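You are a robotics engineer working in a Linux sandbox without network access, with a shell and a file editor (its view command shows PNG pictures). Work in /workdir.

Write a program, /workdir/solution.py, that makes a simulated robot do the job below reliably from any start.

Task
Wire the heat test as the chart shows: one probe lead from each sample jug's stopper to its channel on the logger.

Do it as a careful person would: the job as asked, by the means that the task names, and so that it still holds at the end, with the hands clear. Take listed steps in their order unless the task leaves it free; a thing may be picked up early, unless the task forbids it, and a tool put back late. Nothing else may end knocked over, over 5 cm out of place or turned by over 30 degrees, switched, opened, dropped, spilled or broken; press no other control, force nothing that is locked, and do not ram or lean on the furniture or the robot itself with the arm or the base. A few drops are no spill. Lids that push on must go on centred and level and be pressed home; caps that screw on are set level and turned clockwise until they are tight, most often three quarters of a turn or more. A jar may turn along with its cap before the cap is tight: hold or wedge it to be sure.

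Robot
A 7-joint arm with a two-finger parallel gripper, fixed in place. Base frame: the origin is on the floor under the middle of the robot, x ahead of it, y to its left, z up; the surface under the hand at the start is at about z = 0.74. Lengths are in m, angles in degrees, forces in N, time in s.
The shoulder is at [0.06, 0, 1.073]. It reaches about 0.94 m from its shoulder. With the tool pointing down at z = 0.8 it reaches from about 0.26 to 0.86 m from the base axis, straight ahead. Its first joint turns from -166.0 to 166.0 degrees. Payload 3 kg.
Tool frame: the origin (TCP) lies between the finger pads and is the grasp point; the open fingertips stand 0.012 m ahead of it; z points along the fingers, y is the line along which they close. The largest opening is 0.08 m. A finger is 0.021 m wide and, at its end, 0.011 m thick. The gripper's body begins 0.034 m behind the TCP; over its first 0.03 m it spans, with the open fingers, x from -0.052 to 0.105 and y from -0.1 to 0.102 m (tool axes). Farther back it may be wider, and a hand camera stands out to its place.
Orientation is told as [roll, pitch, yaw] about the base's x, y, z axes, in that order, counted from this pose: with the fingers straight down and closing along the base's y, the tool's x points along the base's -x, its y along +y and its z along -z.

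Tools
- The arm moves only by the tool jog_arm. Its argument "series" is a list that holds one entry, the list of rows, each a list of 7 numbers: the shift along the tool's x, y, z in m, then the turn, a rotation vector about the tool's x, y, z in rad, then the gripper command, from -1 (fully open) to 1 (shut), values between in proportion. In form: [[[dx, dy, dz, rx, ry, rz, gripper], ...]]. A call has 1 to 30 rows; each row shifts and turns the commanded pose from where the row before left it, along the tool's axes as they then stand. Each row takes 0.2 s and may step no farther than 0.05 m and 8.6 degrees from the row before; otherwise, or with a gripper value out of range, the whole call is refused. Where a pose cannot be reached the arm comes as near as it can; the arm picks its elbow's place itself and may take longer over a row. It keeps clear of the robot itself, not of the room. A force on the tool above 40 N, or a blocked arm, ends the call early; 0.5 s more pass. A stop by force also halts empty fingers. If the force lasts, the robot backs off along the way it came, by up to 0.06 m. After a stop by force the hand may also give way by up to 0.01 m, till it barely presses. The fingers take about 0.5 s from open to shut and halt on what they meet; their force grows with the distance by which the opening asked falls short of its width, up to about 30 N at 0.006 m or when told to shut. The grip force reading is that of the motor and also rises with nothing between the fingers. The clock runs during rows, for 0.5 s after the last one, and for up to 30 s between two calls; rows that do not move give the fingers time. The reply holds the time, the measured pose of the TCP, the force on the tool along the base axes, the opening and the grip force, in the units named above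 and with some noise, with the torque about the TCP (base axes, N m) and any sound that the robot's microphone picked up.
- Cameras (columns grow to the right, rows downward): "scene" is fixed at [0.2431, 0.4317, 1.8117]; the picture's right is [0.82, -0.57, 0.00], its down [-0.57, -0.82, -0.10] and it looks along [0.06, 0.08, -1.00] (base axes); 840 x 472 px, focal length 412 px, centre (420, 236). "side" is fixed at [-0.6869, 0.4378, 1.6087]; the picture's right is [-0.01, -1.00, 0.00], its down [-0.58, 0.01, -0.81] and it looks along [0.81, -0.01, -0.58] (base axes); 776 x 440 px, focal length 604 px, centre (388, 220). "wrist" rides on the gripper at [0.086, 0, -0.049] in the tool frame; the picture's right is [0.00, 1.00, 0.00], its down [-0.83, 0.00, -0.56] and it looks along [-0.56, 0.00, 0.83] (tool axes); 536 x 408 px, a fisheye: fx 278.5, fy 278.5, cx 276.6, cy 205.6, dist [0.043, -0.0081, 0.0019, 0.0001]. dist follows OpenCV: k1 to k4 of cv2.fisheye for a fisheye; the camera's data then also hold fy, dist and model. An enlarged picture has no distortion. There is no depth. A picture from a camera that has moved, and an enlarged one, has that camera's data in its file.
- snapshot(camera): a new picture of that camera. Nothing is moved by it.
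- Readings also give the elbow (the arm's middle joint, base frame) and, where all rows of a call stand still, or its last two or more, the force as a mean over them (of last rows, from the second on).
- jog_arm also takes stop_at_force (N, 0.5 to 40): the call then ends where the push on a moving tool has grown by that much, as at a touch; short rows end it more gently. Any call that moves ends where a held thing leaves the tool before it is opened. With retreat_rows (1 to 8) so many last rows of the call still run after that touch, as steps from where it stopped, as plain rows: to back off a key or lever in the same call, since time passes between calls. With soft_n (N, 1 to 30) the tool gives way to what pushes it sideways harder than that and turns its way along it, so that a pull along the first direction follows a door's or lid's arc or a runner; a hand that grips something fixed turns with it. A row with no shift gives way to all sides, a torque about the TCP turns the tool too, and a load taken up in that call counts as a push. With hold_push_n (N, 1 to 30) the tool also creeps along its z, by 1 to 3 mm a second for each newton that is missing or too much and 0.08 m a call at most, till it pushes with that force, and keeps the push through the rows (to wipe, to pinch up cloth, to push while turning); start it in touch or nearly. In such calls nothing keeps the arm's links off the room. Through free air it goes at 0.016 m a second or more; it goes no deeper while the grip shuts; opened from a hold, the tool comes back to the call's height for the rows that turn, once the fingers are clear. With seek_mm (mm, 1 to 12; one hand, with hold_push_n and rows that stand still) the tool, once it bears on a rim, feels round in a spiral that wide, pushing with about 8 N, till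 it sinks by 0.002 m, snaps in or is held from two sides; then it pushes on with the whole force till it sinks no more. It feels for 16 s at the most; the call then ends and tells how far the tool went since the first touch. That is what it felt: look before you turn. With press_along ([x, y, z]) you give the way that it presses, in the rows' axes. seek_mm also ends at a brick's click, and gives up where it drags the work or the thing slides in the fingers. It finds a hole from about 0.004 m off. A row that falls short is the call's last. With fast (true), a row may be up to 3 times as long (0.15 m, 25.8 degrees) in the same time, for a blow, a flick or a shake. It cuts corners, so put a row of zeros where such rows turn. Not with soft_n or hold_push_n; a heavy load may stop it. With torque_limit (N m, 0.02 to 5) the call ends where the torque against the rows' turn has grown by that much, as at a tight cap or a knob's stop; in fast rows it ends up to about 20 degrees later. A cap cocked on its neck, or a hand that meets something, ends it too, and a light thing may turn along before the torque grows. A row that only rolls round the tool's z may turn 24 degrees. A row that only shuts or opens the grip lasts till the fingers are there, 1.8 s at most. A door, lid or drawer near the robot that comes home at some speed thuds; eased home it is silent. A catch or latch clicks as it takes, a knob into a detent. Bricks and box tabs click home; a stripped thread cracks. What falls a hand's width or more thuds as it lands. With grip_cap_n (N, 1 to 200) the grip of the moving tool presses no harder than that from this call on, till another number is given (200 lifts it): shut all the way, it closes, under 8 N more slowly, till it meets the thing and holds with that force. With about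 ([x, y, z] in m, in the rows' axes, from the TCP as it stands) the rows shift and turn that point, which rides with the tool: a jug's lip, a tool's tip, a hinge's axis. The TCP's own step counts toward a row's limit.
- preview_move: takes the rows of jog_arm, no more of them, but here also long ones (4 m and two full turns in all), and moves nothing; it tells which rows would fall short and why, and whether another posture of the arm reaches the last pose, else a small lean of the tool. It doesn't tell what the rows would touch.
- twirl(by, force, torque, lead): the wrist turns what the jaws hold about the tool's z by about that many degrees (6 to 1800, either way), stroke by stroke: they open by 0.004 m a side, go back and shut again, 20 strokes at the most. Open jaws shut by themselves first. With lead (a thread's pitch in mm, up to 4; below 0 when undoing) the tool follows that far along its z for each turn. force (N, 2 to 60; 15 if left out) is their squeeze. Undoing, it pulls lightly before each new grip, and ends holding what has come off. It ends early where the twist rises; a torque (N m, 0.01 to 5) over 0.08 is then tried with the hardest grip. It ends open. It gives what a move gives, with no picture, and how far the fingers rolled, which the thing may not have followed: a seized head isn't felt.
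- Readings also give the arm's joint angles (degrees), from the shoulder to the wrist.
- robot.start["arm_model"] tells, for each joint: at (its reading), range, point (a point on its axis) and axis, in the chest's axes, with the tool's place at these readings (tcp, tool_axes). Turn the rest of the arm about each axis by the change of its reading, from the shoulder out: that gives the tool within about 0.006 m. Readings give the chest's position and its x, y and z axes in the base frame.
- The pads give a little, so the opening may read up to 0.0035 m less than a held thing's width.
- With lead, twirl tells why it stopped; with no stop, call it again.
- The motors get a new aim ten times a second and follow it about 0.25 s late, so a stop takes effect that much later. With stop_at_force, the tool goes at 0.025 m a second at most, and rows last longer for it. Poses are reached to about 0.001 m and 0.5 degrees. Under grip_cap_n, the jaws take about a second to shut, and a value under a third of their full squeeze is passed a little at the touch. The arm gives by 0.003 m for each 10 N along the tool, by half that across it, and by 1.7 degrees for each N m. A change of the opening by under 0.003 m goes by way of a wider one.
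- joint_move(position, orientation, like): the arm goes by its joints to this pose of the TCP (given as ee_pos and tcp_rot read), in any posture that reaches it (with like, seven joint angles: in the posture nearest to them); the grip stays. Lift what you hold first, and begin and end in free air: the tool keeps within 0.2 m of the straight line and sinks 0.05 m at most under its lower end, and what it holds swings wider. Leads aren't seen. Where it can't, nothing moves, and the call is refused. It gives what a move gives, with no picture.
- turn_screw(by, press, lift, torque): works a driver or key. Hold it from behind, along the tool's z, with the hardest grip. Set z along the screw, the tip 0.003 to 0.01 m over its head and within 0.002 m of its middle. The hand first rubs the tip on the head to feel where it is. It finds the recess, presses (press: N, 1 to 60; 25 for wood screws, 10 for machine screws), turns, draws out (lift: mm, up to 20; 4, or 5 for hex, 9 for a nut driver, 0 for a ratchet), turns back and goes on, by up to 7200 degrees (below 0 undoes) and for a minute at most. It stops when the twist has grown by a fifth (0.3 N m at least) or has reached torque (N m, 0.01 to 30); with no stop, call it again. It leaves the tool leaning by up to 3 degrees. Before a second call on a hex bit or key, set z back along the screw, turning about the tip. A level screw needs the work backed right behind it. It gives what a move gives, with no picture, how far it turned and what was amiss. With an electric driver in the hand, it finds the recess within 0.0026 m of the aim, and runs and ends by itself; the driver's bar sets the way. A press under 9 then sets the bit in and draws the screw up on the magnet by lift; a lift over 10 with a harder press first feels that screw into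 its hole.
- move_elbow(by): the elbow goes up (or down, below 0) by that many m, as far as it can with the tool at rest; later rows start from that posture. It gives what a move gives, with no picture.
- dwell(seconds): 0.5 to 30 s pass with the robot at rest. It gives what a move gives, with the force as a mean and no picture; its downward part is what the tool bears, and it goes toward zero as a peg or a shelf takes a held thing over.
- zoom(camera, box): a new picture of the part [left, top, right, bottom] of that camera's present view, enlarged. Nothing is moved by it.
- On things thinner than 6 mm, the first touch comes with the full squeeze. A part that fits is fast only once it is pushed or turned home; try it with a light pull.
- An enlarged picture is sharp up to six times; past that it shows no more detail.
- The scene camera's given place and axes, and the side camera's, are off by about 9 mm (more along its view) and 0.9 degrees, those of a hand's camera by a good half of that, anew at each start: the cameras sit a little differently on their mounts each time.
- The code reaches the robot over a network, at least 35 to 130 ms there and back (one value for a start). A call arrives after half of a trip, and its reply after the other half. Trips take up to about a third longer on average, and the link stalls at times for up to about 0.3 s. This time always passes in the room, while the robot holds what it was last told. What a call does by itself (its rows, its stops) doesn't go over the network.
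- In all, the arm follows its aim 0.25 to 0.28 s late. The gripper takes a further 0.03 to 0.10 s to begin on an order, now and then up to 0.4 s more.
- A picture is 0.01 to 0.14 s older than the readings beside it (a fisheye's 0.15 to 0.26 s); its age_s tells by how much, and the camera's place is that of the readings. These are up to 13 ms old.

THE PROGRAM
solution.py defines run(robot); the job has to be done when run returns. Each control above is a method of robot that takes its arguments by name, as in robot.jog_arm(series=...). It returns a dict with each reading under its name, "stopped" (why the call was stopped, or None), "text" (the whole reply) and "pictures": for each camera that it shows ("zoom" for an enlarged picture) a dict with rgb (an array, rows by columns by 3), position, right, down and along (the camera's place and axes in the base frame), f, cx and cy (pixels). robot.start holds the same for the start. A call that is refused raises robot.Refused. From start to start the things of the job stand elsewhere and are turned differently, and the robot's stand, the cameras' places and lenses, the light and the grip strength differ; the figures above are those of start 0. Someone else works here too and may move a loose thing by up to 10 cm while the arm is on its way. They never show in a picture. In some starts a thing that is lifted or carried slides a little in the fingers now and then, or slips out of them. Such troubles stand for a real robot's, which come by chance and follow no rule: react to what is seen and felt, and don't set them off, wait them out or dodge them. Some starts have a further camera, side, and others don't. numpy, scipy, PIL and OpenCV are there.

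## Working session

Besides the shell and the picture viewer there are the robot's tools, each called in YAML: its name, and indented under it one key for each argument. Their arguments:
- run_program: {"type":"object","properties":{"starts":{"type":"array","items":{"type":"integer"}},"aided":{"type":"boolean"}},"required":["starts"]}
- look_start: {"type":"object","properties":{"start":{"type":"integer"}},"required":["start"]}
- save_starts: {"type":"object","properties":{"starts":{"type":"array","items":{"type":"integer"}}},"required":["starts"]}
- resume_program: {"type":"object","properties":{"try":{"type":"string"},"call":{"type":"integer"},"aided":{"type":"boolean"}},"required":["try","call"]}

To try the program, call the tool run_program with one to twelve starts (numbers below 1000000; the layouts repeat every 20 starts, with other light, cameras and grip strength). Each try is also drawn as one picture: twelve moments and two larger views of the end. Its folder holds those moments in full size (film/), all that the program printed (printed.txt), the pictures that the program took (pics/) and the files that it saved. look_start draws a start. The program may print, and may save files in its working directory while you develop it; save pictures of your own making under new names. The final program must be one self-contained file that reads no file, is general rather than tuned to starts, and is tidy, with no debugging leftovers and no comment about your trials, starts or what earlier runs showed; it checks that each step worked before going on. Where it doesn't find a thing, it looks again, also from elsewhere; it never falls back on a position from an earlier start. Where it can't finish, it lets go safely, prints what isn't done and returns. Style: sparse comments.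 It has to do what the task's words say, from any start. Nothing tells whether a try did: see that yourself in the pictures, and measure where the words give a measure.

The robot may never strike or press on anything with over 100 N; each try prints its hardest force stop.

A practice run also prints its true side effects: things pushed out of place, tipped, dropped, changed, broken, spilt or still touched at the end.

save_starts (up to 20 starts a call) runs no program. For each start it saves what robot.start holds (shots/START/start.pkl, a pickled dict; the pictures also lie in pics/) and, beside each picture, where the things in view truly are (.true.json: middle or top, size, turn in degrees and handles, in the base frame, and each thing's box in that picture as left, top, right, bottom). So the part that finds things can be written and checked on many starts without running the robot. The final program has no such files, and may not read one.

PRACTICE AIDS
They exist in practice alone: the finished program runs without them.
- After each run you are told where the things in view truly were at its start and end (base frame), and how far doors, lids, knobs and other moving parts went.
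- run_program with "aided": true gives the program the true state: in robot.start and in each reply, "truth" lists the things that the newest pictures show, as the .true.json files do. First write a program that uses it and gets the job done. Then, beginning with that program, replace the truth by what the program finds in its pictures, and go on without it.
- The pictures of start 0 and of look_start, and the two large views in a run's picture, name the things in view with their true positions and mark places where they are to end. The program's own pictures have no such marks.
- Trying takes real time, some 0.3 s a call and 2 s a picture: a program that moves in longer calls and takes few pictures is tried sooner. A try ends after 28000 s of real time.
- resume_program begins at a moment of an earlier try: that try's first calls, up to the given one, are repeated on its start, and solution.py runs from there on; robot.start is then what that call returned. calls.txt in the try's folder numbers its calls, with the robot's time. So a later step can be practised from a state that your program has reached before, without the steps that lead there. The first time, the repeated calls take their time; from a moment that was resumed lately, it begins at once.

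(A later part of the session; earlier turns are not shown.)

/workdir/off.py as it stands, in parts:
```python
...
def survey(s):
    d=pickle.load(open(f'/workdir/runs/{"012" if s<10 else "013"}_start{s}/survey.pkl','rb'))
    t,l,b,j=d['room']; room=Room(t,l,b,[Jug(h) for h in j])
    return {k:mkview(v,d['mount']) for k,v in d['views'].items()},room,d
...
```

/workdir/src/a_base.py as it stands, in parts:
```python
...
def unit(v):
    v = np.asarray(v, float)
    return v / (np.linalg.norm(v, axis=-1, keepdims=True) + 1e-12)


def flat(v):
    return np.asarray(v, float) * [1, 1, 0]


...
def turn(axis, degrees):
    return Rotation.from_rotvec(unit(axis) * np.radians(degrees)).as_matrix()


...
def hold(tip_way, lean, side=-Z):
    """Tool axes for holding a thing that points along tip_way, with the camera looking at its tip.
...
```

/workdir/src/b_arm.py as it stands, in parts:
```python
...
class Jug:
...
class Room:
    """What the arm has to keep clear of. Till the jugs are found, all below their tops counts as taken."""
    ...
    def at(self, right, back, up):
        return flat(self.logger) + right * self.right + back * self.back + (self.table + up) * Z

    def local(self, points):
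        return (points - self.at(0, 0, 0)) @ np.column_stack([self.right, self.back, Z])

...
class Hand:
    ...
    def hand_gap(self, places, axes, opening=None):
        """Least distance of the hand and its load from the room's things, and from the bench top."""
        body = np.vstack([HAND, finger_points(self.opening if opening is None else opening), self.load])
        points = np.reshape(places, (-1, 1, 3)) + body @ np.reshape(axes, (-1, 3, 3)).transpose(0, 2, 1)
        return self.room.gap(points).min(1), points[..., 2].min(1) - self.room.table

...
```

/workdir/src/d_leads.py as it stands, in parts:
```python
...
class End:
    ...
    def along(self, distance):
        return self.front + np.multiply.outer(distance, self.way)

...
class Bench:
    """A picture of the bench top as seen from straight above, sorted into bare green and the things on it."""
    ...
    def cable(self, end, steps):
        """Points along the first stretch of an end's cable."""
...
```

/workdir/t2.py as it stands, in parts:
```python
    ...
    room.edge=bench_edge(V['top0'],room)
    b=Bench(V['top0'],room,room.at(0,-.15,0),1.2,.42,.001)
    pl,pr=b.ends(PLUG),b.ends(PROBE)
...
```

```bash
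cd /workdir; sed -i "s|b=Bench(V\['top0'\],room|b=Bench(V['over' if s==15 else 'top0'],room|" t2.py; python t2.py | tail -7
cat > t3.py <<'E'
from off import *
D=pickle.load(open('ends.pkl','rb'))
class H(Hand):
    def __init__(s,room): s.room=room; s.opening=.032; s.load=np.zeros((0,3))
for s,((t,l,b,e,J),E,a) in D.items():
    room=Room(t,l,b,e,[Jug(h) for h in J]); h=H(room); o=[]
    for n,f,w in E:
        k=PLUG if n=='plug' else PROBE; end=End(k,f,w)
        best=None
        for m in sorted(range(-80,81,5),key=abs):
            R=hold(turn(Z,m)@w,45); p=flat(end.along(-k.grip))+(t+.017)*Z
            if h.hand_gap(p,R)[0][0]>.007: best=m;break
        loc=room.local(f)
        if best!=0: o.append('%s(%d,%d,%d):%s'%(n[:2],loc[0]*1e3,loc[1]*1e3,np.degrees(np.arcsin(w@b)),best))
    print(s,*o)
E
python t3.py
```

```text
15 -0.28 4 4 (1, 0, 3, 2) 37.2 [3.3 3.5 3.3 3.2] trace True 77.7 [8. 8. 5. 7.] True 63.4 1.1 1.0
16 -0.28 4 4 (2, 1, 3, 0) 36.8 [4.1 3.1 3.  2.9] trace True 0.4 [ 5.  5.  6. 42.] True 37.1 0.7 1.1
17 -0.28 4 4 (0, 1, 3, 2) 22.2 [2.9 6.4 2.9 4.1] trace True 0.4 [31.  6.  8.  5.] True 22.3 1.0 1.1
18 -0.28 4 4 (1, 3, 0, 2) 30.8 [3.  5.5 6.  3.4] trace True 0.6 [5. 5. 6. 5.] True 31.0 1.0 1.0
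19 -0.28 4 4 (2, 1, 3, 0) 23.5 [3.  3.1 3.3 3.1] trace True 29.1 [31. 60.  6.  5.] True 41.8 1.1 1.1
plug [0.0087 0.0126] [0.6906 0.7471]
probe [ 1.2254 -0.1162] [0.7158 0.7305]
0 pl(76,-69,23):-35 pl(-172,-56,23):None pr(-158,-109,6):15
1 pl(152,-59,-25):None pl(-17,-66,-29):70 pr(-41,-113,-30):45 pr(172,-108,-25):-45
2 pl(-70,-99,6):30 pl(108,-59,29):-25
3 pl(-46,-35,1):80 pl(51,-113,-9):-25 pr(-41,-88,0):35
4 pl(-107,-76,-6):65 pl(-210,-152,4):10 pl(39,-40,-13):None pr(48,-92,-14):-50 pr(-110,-129,-6):25
5 pl(-145,-113,0):25 pl(93,-76,-4):-60 pl(-31,-57,-25):None pr(96,-130,-6):-15 pr(-50,-106,-26):55
6 pl(-132,-93,0):30 pl(166,-172,-39):-5 pl(26,-96,-7):-35
7 pl(89,-77,-2):-60 pl(-19,-120,-32):40 pr(88,-130,-4):-10
8 pl(48,-22,8):-80 pl(-36,-117,-3):10 pr(41,-75,7):-45
9 pl(-116,-70,2):50 pl(90,-112,13):-5 pr(-101,-119,4):15
10 pl(-108,-64,15):40 pl(14,-73,-8):-50 pr(-93,-112,11):10
11 pl(-118,-59,-31):None pl(7,-116,-25):-30 pr(-143,-105,-31):65
12 pl(-81,-56,-19):None pl(74,-67,-24):None pr(92,-116,-24):-60 pr(-96,-107,-20):65
13 pl(173,-74,26):-25 pl(-57,-97,7):20
14 pl(91,-51,-11):None pl(-29,-92,-17):50 pr(-41,-143,-17):10 pr(99,-103,-11):-55
15 pl(-42,-66,5):-45 pl(-206,-14,8):70 pl(26,-75,-35):None pr(54,-119,-36):-55 pr(-196,-65,7):15
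16 pl(80,-51,-9):None pr(85,-103,-9):-50
17 pl(-163,-49,10):65 pl(128,-67,26):-20 pr(-149,-99,11):10
18 pl(-75,-73,-7):70 pl(94,-51,23):-45 pr(-78,-123,-8):20 pr(75,-100,15):-20
19 pl(49,-40,-22):None pl(-82,-91,-14):60 pr(65,-89,-22):-75 pr(-93,-143,-15):10
```

```bash
cd /workdir; cat > t3.py <<'E'
from off import *
D=pickle.load(open('ends.pkl','rb'))
class H(Hand):
    def __init__(s,room): s.room=room; s.opening=.04; s.load=np.zeros((0,3))
for s,((t,l,b,e,J),E,a) in D.items():
    room=Room(t,l,b,e,[Jug(h) for h in J]); h=H(room); o=[]
    V,_,d=survey(s); bench=Bench(V['over' if s==15 else 'top0'],room,room.at(0,-.15,0),1.2,.42,.001)
    Rs=[];ang=[]
    for psi in range(-110,111,5):
        w=turn(Z,psi)@b
        for R in (hold(w,45),hold(w,30),hold(w,25)@np.diag([-1,-1,1]),hold(w,0)@np.diag([-1,-1,1])): Rs.append(R); ang.append(w)
    Rs=np.array(Rs);ang=np.array(ang)
    for n,f,w in E:
        k=PLUG if n=='plug' else PROBE; end=End(k,f,w)
        R=hold(w,45); p=flat(end.along(-k.grip))+(t+.017)*Z
        if h.hand_gap(p,R)[0][0]>.007: continue
        c=bench.cable(end,16); res=[]
        for p,tw in [(end.middle,w)]+[(c[i],unit(c[i-1]-c[i+1])) for i in (2,5,9,14)]:
            g=h.hand_gap(np.tile(flat(p)+(t+.016)*Z,(len(Rs),1)),Rs)[0]
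            sk=np.degrees(np.arccos(np.abs(ang@tw).clip(0,1)))+1000*(g<.007)
            i=sk.argmin(); res.append('%d%s'%(sk[i],'abcd'[i%4] if ang[i]@tw>0 else 'ABCD'[i%4]) if sk[i]<100 else '-')
        o.append('%s:%s'%(n[:2],'/'.join(res)))
    print(s,*o)
E
python t3.py
```

```text
0 pl:36a/21a/11a/1a/1a pl:36c/51a/46a/41a/21a pr:13a/13D/1d/11C/8a
1 pl:-/-/-/62a/47a pl:25A/46A/67A/59a/21a pr:0A/12A/37a/12a/2a pr:4A/34A/53a/26a/1a
2 pl:26A/16A/11A/13a/1a pl:25a/2a/0a/0a/0a
3 pl:71A/71A/-/-/- pl:0d/5A/10A/5A/20A pr:34a/35A/38A/25A/29a
4 pl:38A/46a/40A/60A/68A pl:0A/0A/0A/9A/0a pl:56A/76A/-/-/62c pr:20A/41A/41A/12a/2a pr:1A/5A/5b/5D/1C
5 pl:9A/10a/0a/0D/2a pl:40A/40A/44a/29a/52A pl:34A/55A/76A/-/- pr:1A/1A/8A/14a/1b pr:1A/41a/1a/1a/1a
6 pl:29a/19a/9a/9D/10d pl:0A/1A/0a/0a/2A pl:22A/27A/27A/32A/22A
7 pl:42A/42A/42a/42A/52A pl:2A/4A/23A/38A/31a pr:0d/0A/0A/9a/0d
8 pl:81a/76a/-/-/- pl:1b/1d/1d/1A/18a pr:42a/44A/42A/37A/32a
9 pl:52A/37a/37a/47a/34a pl:6D/1a/1a/1a/2A pr:0A/5a/0a/0D/0B
10 pl:44a/24a/14a/4c/3d pl:41A/43A/51A/43A/- pr:6A/3a/0a/1a/1a
11 pl:33A/-/-/-/49a pl:0A/4A/25A/33A/30A pr:1A/23A/43a/16a/1a
12 pl:40A/-/-/-/55a pl:30A/61C/-/-/58c pr:0A/16A/24A/7a/2a pr:0A/25A/26a/6a/3a
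13 pl:23a/33a/33a/23a/8a pl:17a/22A/12A/17A/2a
14 pl:53A/-/-/-/- pl:17A/38A/43A/43A/26a pr:2A/1A/1d/1A/1a pr:8A/15A/24a/9a/13d
15 pl:44a/17a/2a/0a/2A pl:63A/63A/53A/33A/21a pl:14A/48A/61A/63a/- pr:1A/9A/33A/25a/1a pr:2d/2B/4A/17a/5a
16 pl:55A/-/-/-/- pr:10A/26A/15a/1a/0D
17 pl:59a/55A/65A/57a/- pl:23a/3a/0a/0a/1a pr:8a/3D/1d/6B/16A
18 pl:42A/42A/47A/49a/52A pl:46a/26a/16a/1a/1a pr:1d/1A/1A/18a/26A pr:19a/14a/4a/0a/1a
19 pl:47A/-/-/-/- pl:20A/30A/35A/22A/47A pr:17A/38A/49A/37a/50a pr:0A/0A/0A/6A/19A
```

```bash
cd /workdir; ls; ls src runs; cat src/a_base.py
```

```text
__pycache__
ba.py
cal0.pkl
cal0b.pkl
dev.py
ends.pkl
mont.py
off.py
pics
runs
shots
solution.py
src
start0
t.py
t2.py
t3.py
v
runs:
002_start0
003_start0
004_start0
005_start0
006_start0
007_start0
008_start0
009_start17
010_start17
011_start0
011_start7
012_start0
012_start1
012_start2
012_start3
012_start4
012_start5
012_start6
012_start7
012_start8
012_start9
013_start10
013_start11
013_start12
013_start13
013_start14
013_start15
013_start16
013_start17
013_start18
013_start19

src:
a_base.py
b_arm.py
c_see.py
d_leads.py
z_survey.py
"""Wires the heat test: a probe lead from each jug's stopper to the channel that the chart gives it."""
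import functools
import itertools
from dataclasses import dataclass, field

import cv2
import numpy as np
from scipy import ndimage
from scipy.optimize import least_squares, linear_sum_assignment
from scipy.sparse import csr_matrix
from scipy.sparse.csgraph import dijkstra
from scipy.spatial.transform import Rotation

X, Y, Z = np.eye(3)
FINGERS_DOWN = np.diag([-1.0, 1.0, -1.0])
NOMINAL_TABLE = 0.74

SOCKET_HEIGHT = 0.036
SOCKET_PITCH = 0.040
SOCKET_RADIUS = 0.00735
LOGGER_SIZE = np.array([0.180, 0.102, 0.085])
JUG_HEIGHT = 0.244
JUG_PROFILE = ([0.0, 0.02, 0.08, 0.13, 0.17, 0.195, 0.205, 0.222, 0.228, 0.244],
               [0.060, 0.064, 0.068, 0.065, 0.056, 0.047, 0.062, 0.062, 0.034, 0.034])


class Trouble(Exception):
    """A step could not be done."""


# ---------------------------------------------------------------- geometry

def unit(v):
    v = np.asarray(v, float)
    return v / (np.linalg.norm(v, axis=-1, keepdims=True) + 1e-12)


def flat(v):
    return np.asarray(v, float) * [1, 1, 0]


def dist(a, b):
    return float(np.linalg.norm(np.subtract(a, b)))


def turn(axis, degrees):
    return Rotation.from_rotvec(unit(axis) * np.radians(degrees)).as_matrix()


def rotvec(matrix):
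    return Rotation.from_matrix(matrix).as_rotvec()


def heading(angle):
    return np.array([np.cos(angle), np.sin(angle), 0.0])


def bearing(v):
    return float(np.arctan2(v[1], v[0]))


def hold(tip_way, lean, side=-Z):
    """Tool axes for holding a thing that points along tip_way, with the camera looking at its tip.

    side is the way from the hand to the thing across its axis; the fingers lean towards the tip.
    """
    across = unit(side - tip_way * (side @ tip_way))
    c, s = np.cos(np.radians(lean)), np.sin(np.radians(lean))
    z, x = across * c + tip_way * s, tip_way * c - across * s
    return np.column_stack([x, np.cross(z, x), z])


def peaks(score, spacing, floor):
    """Rows and columns of the local maxima above floor, best first."""
    found = np.argwhere((score >= ndimage.maximum_filter(score, spacing)) & (score > floor))
    return found[np.argsort(-score[tuple(found.T)])]


def refined_peak(score):
    """The maximum of a score map as (column, row) to a fraction of a pixel, and its value."""
    row, col = np.unravel_index(np.argmax(score), score.shape)
    place = []
    for line, i in ((score[row], col), (score[:, col], row)):
        shift = 0.0
        if 0 < i < len(line) - 1:
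            shift = 0.5 * (line[i + 1] - line[i - 1]) / (2 * line[i] - line[i - 1] - line[i + 1] + 1e-9)
        place.append(i + shift)
    return np.array(place), float(score[row, col])


# ---------------------------------------------------------------- pictures

class Sheet:
    """A pixel grid laid on a plane in the room."""

    def __init__(self, centre, right, down, width, height, step):
        self.right, self.down, self.step = right, down, step
        self.shape = (int(round(height / step)) | 1, int(round(width / step)) | 1)
        self.origin = centre - step * (right * (self.shape[1] // 2) + down * (self.shape[0] // 2))

    def point(self, col, row):
        col, row = np.asarray(col, float)[..., None], np.asarray(row, float)[..., None]
        return self.origin + self.step * (col * self.right + row * self.down)

    def pixel(self, point):
        offset = np.asarray(point) - self.origin
        return np.stack([offset @ self.right, offset @ self.down], -1) / self.step

    def points(self):
        return self.point(*np.meshgrid(np.arange(self.shape[1]), np.arange(self.shape[0])))


class View:
    """A picture with its camera; mount is the camera's shift and turn from its given place."""

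    def __init__(self, picture, mount=None, tool=None, opening=0.08):
        self.rgb = np.asarray(picture["rgb"])[..., :3].astype(np.float32)
        self.given_place = np.array(picture["position"], float)
        axes = np.column_stack([picture["right"], picture["down"], picture["along"]])
        self.given_axes = Rotation.from_matrix(axes).as_matrix()
        self.focal = np.array([picture["f"], picture.get("fy") or picture["f"]], float)
        self.centre = np.array([picture["cx"], picture["cy"]], float) - 0.5
        self.fisheye = picture.get("dist") if "fish" in str(picture.get("model")) else None
        self.tool, self.opening = tool, opening
        self.remount(np.zeros(6) if mount is None else mount)

    def remount(self, mount):
        self.place = self.given_place + self.given_axes @ mount[:3]
        self.axes = self.given_axes @ cv2.Rodrigues(np.array(mount[3:6], float))[0]

    def project(self, points):
        local = (np.asarray(points) - self.place) @ self.axes
        if self.fisheye is None:
            scale = 1 / np.maximum(local[..., 2], 1e-4)
        else:
            radius = np.hypot(local[..., 0], local[..., 1]) + 1e-12
            angle = np.arctan2(radius, local[..., 2])
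            scale = angle * np.polyval(np.r_[self.fisheye[::-1], 1], angle ** 2) / radius
        return local[..., :2] * scale[..., None] * self.focal + self.centre

    def ray(self, pixel):
        x = (np.asarray(pixel, float) - self.centre) / self.focal
        if self.fisheye is not None:
            x = cv2.fisheye.undistortPoints(x.reshape(1, 1, 2), np.eye(3), np.array(self.fisheye)).ravel()
        return self.axes @ unit(np.r_[x, 1])

    def hit(self, pixel, height):
        ray = self.ray(pixel)
        return self.place + ray * (height - self.place[2]) / min(ray[2], -1e-6)

    def sample(self, points):
        """Colours at a 2-D array of points, and where they are in the picture and not behind a finger."""
        pixels = np.clip(self.project(points), -100, 5000).astype(np.float32)
        colours = cv2.remap(self.rgb, pixels, None, cv2.INTER_CUBIC, borderMode=cv2.BORDER_REPLICATE)
        seen = cv2.remap(self.unhidden(), pixels, None, cv2.INTER_NEAREST) > 0
        return np.clip(colours, 0, 255), seen

    def unhidden(self):
        mask = np.ones(self.rgb.shape[:2], np.uint8)
        if self.tool is not None:
            place, axes = self.tool
            for side in (-1, 1):
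                corners = [[x, side * (self.opening / 2 + y), z] for x in (-0.013, 0.013)
                           for y, z in ((-0.002, 0.014), (0.018, 0.014), (-0.002, -0.034), (0.032, -0.034))]
                outline = np.clip(self.project(place + np.array(corners) @ axes.T), -20000, 20000)
                cv2.fillConvexPoly(mask, cv2.convexHull(outline.astype(np.int32)), 0)
        return mask


def grey(rgb):
    return rgb.mean(-1)


def blur(image, sigma):
    return cv2.GaussianBlur(image.astype(np.float32), (0, 0), sigma)


def greenness(rgb):
    return (rgb[..., 1] - rgb[..., 0]) / (rgb[..., 1] + rgb[..., 0] + 12)


def yellowness(rgb):
    red, green, blue = np.moveaxis(rgb, -1, 0)
    return (np.minimum(red * 0.85, green * 1.3) - blue - 2 * np.maximum(green - red, 0)) / (red + 40)


def match(image, template):
    """Normalised correlation, the same size as the image."""
    rows, cols = template.shape[0] // 2, template.shape[1] // 2
    padded = cv2.copyMakeBorder(image.astype(np.float32), rows, rows, cols, cols, cv2.BORDER_REPLICATE)
    return cv2.matchTemplate(padded, template.astype(np.float32), cv2.TM_CCOEFF_NORMED)


def rings(radii, shades, step):
    """A picture of concentric bands; the last radius only sets its size."""
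    half = int(round(radii[-1] / step))
    radius = np.hypot(*np.mgrid[-half:half + 1, -half:half + 1]) * step
    picture = np.full(radius.shape, float(shades[0]))
    for edge, inner, outer in zip(radii, shades, shades[1:]):
        picture += (outer - inner) * np.clip((radius - edge) / step + 0.5, 0, 1)
    return blur(picture, 0.7)


def probe_sightings(view, height):
    """Places of small yellow things that lie on green."""
    count, labels, stats, centres = cv2.connectedComponentsWithStats((yellowness(view.rgb) > 0.45).astype(np.uint8))
    green = greenness(view.rgb) > 0.08
    places = []
    for i in range(1, count):
        place = view.hit(centres[i], height)
        scale = view.focal[0] / dist(place, view.place)
        if not 6e-5 < stats[i, cv2.CC_STAT_AREA] / scale ** 2 < 1.2e-3 or np.linalg.norm(flat(place)) > 1.0:
            continue
        col, row, half = int(centres[i][0]), int(centres[i][1]), int(0.03 * scale) + 2
        if green[max(row - half, 0):row + half, max(col - half, 0):col + half].mean() > 0.3:
            places.append(place)
    return places
```

```bash
cd /workdir; cat src/b_arm.py
```

```text
# ---------------------------------------------------------------- the room and the arm

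@dataclass
class Jug:
    hole: np.ndarray
    colour: np.ndarray = None
    channel: int = None
    wired: bool = False


@dataclass
class Room:
    """What the arm has to keep clear of. Till the jugs are found, all below their tops counts as taken."""
    table: float = NOMINAL_TABLE
    logger: np.ndarray = None
    back: np.ndarray = None
    edge: float = -0.25
    jugs: list = field(default_factory=list)

    @property
    def right(self):
        return np.cross(self.back, Z)

    def at(self, right, back, up):
        return flat(self.logger) + right * self.right + back * self.back + (self.table + up) * Z

    def local(self, points):
        return (points - self.at(0, 0, 0)) @ np.column_stack([self.right, self.back, Z])

    def socket(self, index):
        return self.at((index - 1.5) * SOCKET_PITCH, 0, SOCKET_HEIGHT)

    def gap(self, points):
        """Distance from the things on and around the bench; the bench top itself is left out."""
        if not self.jugs:
            return points[..., 2] - self.table - JUG_HEIGHT
        local = self.local(points)
        right, back, up = np.moveaxis(local, -1, 0)
        outside = np.abs(local - [0, LOGGER_SIZE[1] / 2, 0]) - LOGGER_SIZE * [0.5, 0.5, 1]
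        gap = np.linalg.norm(np.maximum(outside, 0), axis=-1) + np.minimum(outside.max(-1), 0)
        gap = np.minimum(gap, np.maximum(0.19 - back, up - 0.5))
        span = max(0.34, *(abs(self.local(jug.hole)[0]) for jug in self.jugs))
        gap = np.minimum(gap, span + 0.19 - np.abs(right))
        girth = np.interp(up, *JUG_PROFILE)
        for jug in self.jugs:
            radial = np.linalg.norm(points[..., :2] - jug.hole[:2], axis=-1)
            above = up - JUG_HEIGHT
            gap = np.minimum(gap, np.where(above > 0, np.hypot(np.maximum(radial - 0.05, 0), above), radial - girth))
            if jug.wired:
                gap = np.minimum(gap, np.hypot(radial, np.maximum(np.abs(above) - 0.06, 0)) - 0.008)
        return gap


def box_points(x, y, z, step=0.014):
    grid = np.array(list(itertools.product(
        *(np.linspace(a, b, int(np.ceil((b - a) / step)) + 1) for a, b in (x, y, z)))))
    return grid[(np.isclose(grid, [x[0], y[0], z[0]]) | np.isclose(grid, [x[1], y[1], z[1]])).sum(1) >= 2]


HAND = np.vstack([
    box_points((-0.020, 0.020), (-0.102, 0.102), (-0.100, -0.034)),
    box_points((-0.020, 0.020), (-0.102, 0.102), (-0.078, -0.056)),
    box_points((-0.032, 0.032), (-0.050, 0.050), (-0.112, -0.065), 0.025),
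    box_points((-0.052, -0.029), (-0.016, 0.016), (-0.082, -0.046), 0.02),
    box_points((0.074, 0.106), (-0.013, 0.013), (-0.084, -0.052), 0.02),
    box_points((-0.030, 0.030), (-0.090, -0.040), (-0.137, -0.112), 0.03),
])


def finger_points(opening):
    tips = box_points((-0.0105, 0.0105), (opening / 2, opening / 2 + 0.012), (-0.008, 0.012), 0.03)
    roots = box_points((-0.0105, 0.0105), (opening / 2, opening / 2 + 0.026), (-0.034, -0.030), 0.03)
    return np.vstack([tips, roots, tips * [1, -1, 1], roots * [1, -1, 1]])


class Arm:
    """Kinematics for many postures at once."""

    def __init__(self, start):
        model = start["arm_model"]
        chest, chest_axes = np.array(start["chest position"]), np.array(start["chest axes"])
        self.zero = np.radians(model["at"])
        self.low, self.high = np.radians(model["range"]).T
        self.points = chest + np.array(model["point"]) @ chest_axes
        self.axes = unit(np.array(model["axis"]) @ chest_axes)
        self.tcp = chest + np.array(model["tcp"]) @ chest_axes
        self.tool = Rotation.from_matrix((np.array(model["tool_axes"]) @ chest_axes).T).as_matrix()
        self.skews = [np.cross(np.eye(3), axis) for axis in self.axes]

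    def chain(self, q):
        """Tool places and axes, and each joint's point and axis."""
        angles = (np.atleast_2d(q) - self.zero)[..., None, None]
        frame, shift = np.eye(3) * np.ones((len(angles), 1, 1)), 0.0
        points, axes = [], []
        for i, skew in enumerate(self.skews):
            points.append(frame @ self.points[i] + shift)
            axes.append(frame @ self.axes[i])
            frame = frame @ (np.eye(3) + np.sin(angles[:, i]) * skew + (1 - np.cos(angles[:, i])) * (skew @ skew))
            shift = points[-1] - frame @ self.points[i]
        return frame @ self.tcp + shift, frame @ self.tool, np.stack(points, 1), np.stack(axes, 1)

    def solve(self, place, axes, q, rounds=25):
        """Postures near q that put the tool at the pose, and which of them do."""
        q = np.atleast_2d(q).copy()
        for _ in range(rounds):
            tcp, tool, points, joint_axes = self.chain(q)
            error = np.hstack([place - tcp, 0.3 * rotvec(axes @ tool.transpose(0, 2, 1))])
            if np.abs(error).max() < 1e-5:
                break
            columns = np.concatenate([np.cross(joint_axes, tcp[:, None] - points), 0.3 * joint_axes], 2)
            normal = columns.transpose(0, 2, 1) @ columns + 2e-5 * np.eye(6)
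            step = (columns @ np.linalg.solve(normal, error[..., None]))[..., 0]
            q = np.clip(q + step / np.maximum(np.abs(step).max(1, keepdims=True) / 0.5, 1), self.low, self.high)
        return q, np.abs(error).max(1) < 4e-4

    def link_gap(self, q, room):
        tcp, tool, points, axes = self.chain(q)
        wrist, fore, pivot, roll = points[:, 5], axes[:, 4], axes[:, 5], tool[:, :, 2]
        flange = tcp - 0.207 * roll
        balls = [(wrist, 0.054), (wrist + 0.07 * pivot, 0.055), (wrist - 0.07 * fore + 0.09 * pivot, 0.042),
                 (wrist - 0.13 * fore + 0.08 * pivot, 0.042), (wrist - 0.19 * fore + 0.04 * pivot, 0.055),
                 (wrist - 0.25 * fore, 0.06), (wrist - 0.32 * fore, 0.065), (points[:, 3], 0.09),
                 (flange - 0.04 * roll, 0.052), (flange + 0.01 * roll, 0.052), (flange + 0.06 * roll, 0.047),
                 ((wrist + flange) / 2, 0.052)]
        centres, radii = np.stack([centre for centre, _ in balls], 1), [radius for _, radius in balls]
        return (np.minimum(room.gap(centres), centres[..., 2] - room.table) - radii).min(1)

    def postures(self, place, axes, room, near):
        """Postures for a pose, best first, with their costs: away from the joints' ends and the room."""
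        random = np.random.default_rng(0)
        swing = random.uniform(-65, 65, 160)
        seeds = np.radians(np.column_stack([
            np.degrees(bearing(place)) - swing, random.uniform(-10, 50, 160), swing, np.full(160, 120.0),
            random.uniform(-155, 155, 160), random.uniform(-10, 80, 160), random.uniform(-190, 110, 160)]))
        q, reached = self.solve(place, axes, np.vstack([near, near + random.normal(0, 0.25, (30, 7)), seeds]))
        q = q[reached]
        if not len(q):
            return q, np.zeros(0)
        margin = np.degrees(np.minimum(q - self.low, self.high - q))
        gap = self.link_gap(q, room)
        cost = ((np.maximum(20 - margin, 0) / 8) ** 2).sum(1) + (np.maximum(0.06 - gap, 0) / 0.016) ** 2
        cost += (q[:, 2] / 0.9) ** 2 + 0.25 * ((q - near) ** 2).sum(1)
        order = [i for i in np.argsort(cost) if gap[i] > 0.008 and margin[i].min() > 3]
        return q[order], cost[order]


class Hand:
    """Moves the robot and takes its pictures."""

    def __init__(self, robot, room):
        self.robot, self.room, self.arm = robot, room, Arm(robot.start)
        self.reading = robot.start
        self.aim = self.pose()
        self.opening = 0.08
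        self.load = np.zeros((0, 3))
        self.mount = np.zeros(6)
        self.wrist = robot.start["pictures"].get("wrist") or robot.snapshot(camera="wrist")["pictures"]["wrist"]
        view, (place, axes) = View(self.wrist), self.aim
        self.eye_place, self.eye_axes = axes.T @ (view.place - place), axes.T @ view.axes

    def pose(self):
        axes = Rotation.from_euler("xyz", self.reading["tcp_rot"], degrees=True).as_matrix() @ FINGERS_DOWN
        return np.array(self.reading["ee_pos"], float), axes

    def joints(self):
        return np.radians(self.reading["joint angles"])

    def note(self, reading, aim):
        self.reading = reading
        astray = reading["stopped"] or dist(self.pose()[0], aim[0]) > 0.008
        self.aim = self.pose() if astray else aim
        return reading

    def rest(self, seconds=0.5):
        """Waits, and gives the mean force on the tool."""
        self.reading = self.robot.dwell(seconds=seconds)
        return np.array(self.reading.get("mean force", self.reading["ft_force"]), float)

    def jog(self, rows, aim, **options):
        grip = float(np.clip(1 - self.opening / 0.04, -1, 1))
        rows = [[*map(float, row), grip] for row in rows]
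        return self.note(self.robot.jog_arm(series=[rows], **options), aim)

    def grip(self, opening, **options):
        self.opening = opening
        self.jog([np.zeros(6)] * 2, self.aim, **options)
        return self.reading["grip_width"]

    def line(self, place, axes=None, step=0.03, **options):
        """Goes straight to a pose; tells whether the move was stopped."""
        start, start_axes = self.aim
        axes = start_axes if axes is None else axes
        spin = rotvec(start_axes.T @ axes)
        count = int(max(dist(place, start) / step, np.linalg.norm(spin) / 0.12)) + 1
        frames = start_axes @ Rotation.from_rotvec(np.outer(np.arange(count + 1) / count, spin)).as_matrix()
        rows = [np.r_[frame.T @ (place - start), spin] / count for frame in frames[:-1]]
        for first in range(0, count, 30):
            last = min(first + 30, count)
            if self.jog(rows[first:last], (start + (place - start) * last / count, frames[last]), **options)["stopped"]:
                return True
        return False

    def shift(self, by, **options):
        return self.line(self.aim[0] + by, **options)

    def hand_gap(self, places, axes, opening=None):
        """Least distance of the hand and its load from the room's things, and from the bench top."""
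        body = np.vstack([HAND, finger_points(self.opening if opening is None else opening), self.load])
        points = np.reshape(places, (-1, 1, 3)) + body @ np.reshape(axes, (-1, 3, 3)).transpose(0, 2, 1)
        return self.room.gap(points).min(1), points[..., 2].min(1) - self.room.table

    def route_cost(self, stops):
        """The length of a way through postures, or infinity where it isn't clear."""
        q = np.vstack([np.linspace(a, b, int(np.abs(b - a).max() / 0.07) + 3) for a, b in zip(stops, stops[1:])])
        places, axes = self.arm.chain(q)[:2]
        gap = np.minimum.reduce([*self.hand_gap(places, axes), self.arm.link_gap(q, self.room)])
        gone = np.r_[0, np.cumsum(np.linalg.norm(np.diff(places, axis=0), axis=1))]
        wanted = np.minimum(0.03, np.minimum(gap[0] + 0.1 * gone, gap[-1] + 0.1 * (gone[-1] - gone)) - 0.004)
        if (gap < wanted).any():
            return np.inf
        turned = np.linalg.norm(rotvec(axes[:-1].transpose(0, 2, 1) @ axes[1:]), axis=1).sum()
        return 4 * gone[-1] + turned * (2.0 if len(self.load) else 0.3)

    def routes(self, start, goal):
        yield [start, goal]
        toward_robot = -heading(bearing(self.aim[0])) if self.room.back is None else -self.room.back
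        for up, near in ((0.06, 0.02), (0.03, 0.08), (0.12, 0.06), (0.22, 0.05), (0.12, 0.14), (0.32, 0.08)):
            detours = []
            for q in (start, (start + goal) / 2, goal):
                place, axes = self.arm.chain(q)[:2]
                moved, reached = self.arm.solve(place[0] + up * Z + near * toward_robot, axes[0], q)
                detours.append(moved[0] if reached[0] else q)
            for chosen in ((1,), (0,), (2,), (0, 2), (0, 1, 2)):
                yield [start, *(detours[i] for i in chosen), goal]

    def plan(self, place, axes, then=None):
        """Postures to go through to a pose; the last also suits going on straight to the place then."""
        start = self.joints()
        goals, costs = self.arm.postures(place if then is None else then, axes, self.room, start)
        best, best_cost, tried = None, np.inf, []
        for goal, cost in zip(goals, costs):
            if cost > best_cost or len(tried) == 8:
                break
            if any(np.abs(goal - other).max() < 0.3 for other in tried):
                continue
            tried.append(goal)
            goal, reached = self.arm.solve(place, axes, goal)
            if not reached[0] or self.arm.link_gap(goal, self.room)[0] < 0.008:
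                continue
            for stops in self.routes(start, goal[0]):
                total = cost + self.route_cost(stops)
                if total < best_cost:
                    best, best_cost = stops, total
                if np.isfinite(total):
                    break
        return best

    def reach(self, place, axes, then=None):
        """Goes to a pose through free air, if there is a way."""
        stops = self.plan(place, axes, then)
        if stops is None:
            return False
        for a, b in zip(stops, stops[1:]):
            for q in np.linspace(a, b, int(np.abs(b - a).max() / 0.9) + 2)[1:]:
                places, frames = self.arm.chain(q)[:2]
                if np.allclose(q, stops[-1]):
                    places, frames = [place], [axes]
                self.swing(places[0], frames[0], q)
        if dist(self.pose()[0], place) > 0.008:
            raise Trouble("the arm fell short")
        return True

    def swing(self, place, axes, q):
        angles = Rotation.from_matrix(axes @ FINGERS_DOWN).as_euler("xyz", degrees=True)
        try:
            self.note(self.robot.joint_move(position=place.tolist(), orientation=angles.tolist(),
                                            like=np.degrees(q).tolist()), (place, axes))
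        except self.robot.Refused:
            self.line(place, axes)
        if self.reading["stopped"]:
            raise Trouble(f"the arm was stopped: {self.reading['stopped']}")

    def gaze(self, target, distance, pitch, yaw, roll=0.0):
        """The tool pose from which the wrist camera looks at a point."""
        ahead = heading(yaw)
        along = ahead * np.cos(np.radians(pitch)) - Z * np.sin(np.radians(pitch))
        right = turn(along, roll) @ np.cross(Z, ahead)
        axes = np.column_stack([right, np.cross(along, right), along]) @ self.eye_axes.T
        return target - distance * along - axes @ self.eye_place, axes

    def look_from(self, target, distance, *angles):
        """Points the camera at a target, from farther off where there is no room; tells whether it could."""
        for extra in (0, 0.03, 0.06, 0.1, 0.15):
            place, axes = self.gaze(target, distance + extra, *angles)
            if min(gap[0] for gap in self.hand_gap(place, axes)) > 0.03 and self.reach(place, axes):
                self.rest()
                return True
        return False

    def picture(self, target=None, radius=None):
        """The wrist camera's whole view, or the part round a point, enlarged."""
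        if target is None:
            picture = self.robot.snapshot(camera="wrist")["pictures"]["wrist"]
        else:
            place, axes = self.pose()
            view = View(self.wrist)
            view.given_place, view.given_axes = place + axes @ self.eye_place, axes @ self.eye_axes
            view.remount(self.mount)
            size = np.array(view.rgb.shape[1::-1])
            half = np.clip(view.focal[0] * np.arctan(radius / dist(target, view.place)), 20, size.min() // 2)
            middle = np.clip(view.project(target), half, size - half)
            box = [int(edge) for edge in np.r_[middle - half, middle + half]]
            picture = self.robot.zoom(camera="wrist", box=box)["pictures"]["zoom"]
        return View(picture, self.mount, self.pose(), self.reading["grip_width"])
```

```bash
cd /workdir; cat src/c_see.py
```

```text
# ---------------------------------------------------------------- finding the logger and the jugs

def socket_picture(step):
    return rings((0.002, 0.003, SOCKET_RADIUS, 0.0105), (0.25, 0.55, 0.35, 1.0), step)


def locate_logger(view, around, table):
    """The middle of a row of four sockets and the way into them, or None."""
    back = unit(flat(around - view.place))
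    sheet = Sheet(flat(around) + (table + SOCKET_HEIGHT) * Z, np.cross(back, Z), -back, 0.6, 0.45, 0.001)
    colours, seen = view.sample(sheet.points())
    shade = grey(colours)
    score = match(shade, socket_picture(sheet.step)) * seen * (blur(shade, 2) < 0.9 * blur(shade, 9))
    near_best = ndimage.maximum_filter(score, 3)
    best, best_score = None, 0.6
    for a, b in itertools.permutations(peaks(score, 9, 0.5)[:60], 2):
        if a[1] < b[1] and abs(dist(a, b) * sheet.step - 3 * SOCKET_PITCH) < 0.008:
            values = near_best[tuple(np.rint(np.linspace(a, b, 4)).astype(int).T)]
            if values.mean() > best_score and values.min() > 0.45:
                best, best_score = (sheet.point(a[1], a[0]), sheet.point(b[1], b[0])), values.mean()
    return best and ((best[0] + best[1]) / 2, np.cross(Z, unit(best[1] - best[0])))


def socket_pixels(view, room, slack):
    """Where each socket is in the picture, looked for within slack of where it should be."""
    sheet = Sheet(room.logger, room.right, -Z, 0.15 + 2 * slack, 0.03 + 2 * slack, 0.00025)
    colours, seen = view.sample(sheet.points())
    template = socket_picture(sheet.step)
    score = match(grey(colours), template) * ndimage.minimum_filter(seen, len(template))
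    expected = np.rint([sheet.pixel(room.socket(i)) for i in range(4)]).astype(int)

    def window(pixel, half):
        return score[pixel[1] - half:pixel[1] + half + 1, pixel[0] - half:pixel[0] + half + 1]

    wide, narrow = int(slack / sheet.step), 14
    offset = np.rint(refined_peak(sum(window(pixel, wide) for pixel in expected))[0] - wide).astype(int)
    found = []
    for i, pixel in enumerate(expected + offset):
        place, value = refined_peak(window(pixel, narrow))
        if value > 0.7:
            found.append((i, view.project(sheet.point(*(pixel + place - narrow)))))
    return found


def adjust(sightings, room):
    """Fits the logger's place and the camera's mount to sightings of the sockets; gives the mount and the miss."""
    def misses(x):
        room.logger, room.back, room.table = x[6:9].copy(), heading(x[9]), x[8] - SOCKET_HEIGHT
        errors = [x[:3] / [0.005, 0.005, 0.01], x[3:6] / 0.008, [(room.table - NOMINAL_TABLE) / 0.01]]
        for view, found in sightings:
            view.remount(x[:6])
            for i, pixel in found:
                socket = room.socket(i)
                errors.append((view.project(socket) - pixel) / view.focal * dist(socket, view.place) / 0.0002)
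        return np.concatenate(errors)

    start = np.r_[np.zeros(6), room.logger, bearing(room.back)]
    fit = least_squares(misses, start, loss="soft_l1", f_scale=2.0, x_scale=0.01)
    return fit.x[:6], 0.0002 * float(np.sqrt(np.mean(misses(fit.x)[7:] ** 2)))


def stopper_picture(step, size=0.022):
    return rings((0.0024, 0.0045, 0.009, size), (0.25, 0.85, 0.15, 1.0), step)


def locate_stoppers(view, around, room, width, depth, step=0.001):
    """The holes in the stoppers near a point, the clearest first."""
    sheet = Sheet(flat(around) + (room.table + JUG_HEIGHT) * Z, room.right, -room.back, width, depth, step)
    colours, seen = view.sample(sheet.points())
    blue = colours[..., 2]
    score = match(blue, stopper_picture(step)) * seen * (blur(blue, 0.004 / step) < 0.8 * blur(blue, 0.013 / step))
    return [sheet.point(*(refined_peak(score[row - 1:row + 2, col - 1:col + 2])[0] + [col - 1, row - 1]))
            for row, col in peaks(score, int(0.09 / step), 0.78) if min(row, col) > 0]


def jug_colour(view, jug, table):
    facing = bearing(view.place - jug.hole)
    points = [[flat(jug.hole) + np.interp(up, *JUG_PROFILE) * heading(facing + angle) + (table + up) * Z
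               for angle in np.linspace(-0.6, 0.6, 12)] for up in np.linspace(0.07, 0.17, 12)]
    colours, seen = view.sample(np.array(points))
    return np.median(colours[seen], axis=0) if seen.mean() > 0.4 else None


# ---------------------------------------------------------------- reading the chart

def glyph(ink):
    """A sign's ink, cut out and brought to a standard size."""
    rows, cols = np.nonzero(ink > 0.45 * ink.max())
    cut = ink[max(rows.min() - 1, 0):rows.max() + 2, max(cols.min() - 1, 0):cols.max() + 2]
    cut = blur(cv2.resize(cut, (20, 28), interpolation=cv2.INTER_AREA), 1.3)
    return unit((cut - cut.mean()).ravel())


def socket_labels(view, room):
    """The digit under each socket."""
    labels = []
    for i in range(4):
        sheet = Sheet(room.socket(i) - 0.022 * Z, room.right, -Z, 0.026, 0.023, 0.0005)
        shade = grey(view.sample(sheet.points())[0])
        labels.append(glyph(np.clip(1 - shade / np.percentile(shade, 85, axis=1, keepdims=True), 0, 1)))
    return labels


def chart_rows(view, around, room):
    """For each arrow on the chart: the colour of the jug drawn before it and the last sign after it."""
    facing = unit(around - view.place)
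    right = unit(room.right - facing * (room.right @ facing))
    colours = view.sample(Sheet(around, right, np.cross(facing, right), 0.56, 0.5, 0.0005).points())[0]
    darkest = colours.min(-1)
    paper = cv2.morphologyEx(blur(darkest, 1), cv2.MORPH_CLOSE, np.ones((71, 71), np.uint8))
    ink = np.clip(1 - darkest / (paper + 1), 0, 1) * (paper > 0.55 * np.percentile(paper, 85))
    _, labels, stats, _ = cv2.connectedComponentsWithStats((ink > 0.25).astype(np.uint8))
    arrows = []
    for i, (left, top, width, height, _) in enumerate(stats):
        thickness = (labels[top:top + height, left:left + width] == i).sum(0)
        if i and 45 < width < 160 and 2.3 < width / height < 6 and thickness[:int(0.6 * width)].max() < 0.65 * height:
            arrows.append((left, top + height // 2, width))
    columns = [[b for b in arrows if abs(b[0] - a[0]) < a[2] / 2] for a in arrows]
    solid = cv2.erode((ink > 0.2).astype(np.uint8), np.ones((17, 17), np.uint8)) > 0
    rows = []
    for left, row, width in max(columns, key=len, default=[]):
        band = slice(max(row - int(0.3 * width), 0), row + int(0.3 * width))
        after = ink[band, left + width + 2:]
        inked = np.flatnonzero(after.max(0) > 0.55 * after[:, :2 * width].max())
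        text = np.split(inked, np.flatnonzero(np.diff(inked) > 0.3 * width) + 1)[0]
        icon = np.flatnonzero(solid[row, :left])
        if len(text) > 9 and len(icon):
            last = text[np.argmax(np.diff(text) * (text[1:] > text[-1] - 0.4 * width)) + 1:]
            icon = icon[icon > icon[-1] - 0.2 * width]
            rows.append((np.median(colours[row, icon], axis=0), glyph(after[:, max(last[0] - 4, 0):last[-1] + 5])))
    return rows


def hue(colour):
    return np.r_[colour / (colour.sum() + 30), colour.sum() / 1000]


def best_pairs(cost):
    """The cheapest assignment of rows to columns, and by how much the next one is dearer."""
    orders = list(itertools.permutations(range(cost.shape[1]), cost.shape[0]))
    totals = np.array([cost[np.arange(len(cost)), order].sum() for order in orders])
    ranking = np.argsort(totals)
    return orders[ranking[0]], totals[ranking[1]] - totals[ranking[0]] if len(orders) > 1 else np.inf


def read_chart(rows, labels, jugs):
    """The socket for each jug, or None where the reading isn't sure."""
    if len(rows) != len(jugs):
        return None
    likeness = np.array([[sign @ label for label in labels] for _, sign in rows])
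    sockets, sign_lead = best_pairs(1 - likeness)
    row_of, colour_lead = best_pairs(np.array([[dist(hue(jug.colour), hue(c)) for c, _ in rows] for jug in jugs]))
    if sign_lead < 0.15 or colour_lead < 0.15 or likeness[np.arange(len(rows)), sockets].min() < 0.6:
        return None
    return [sockets[row] for row in row_of]
```

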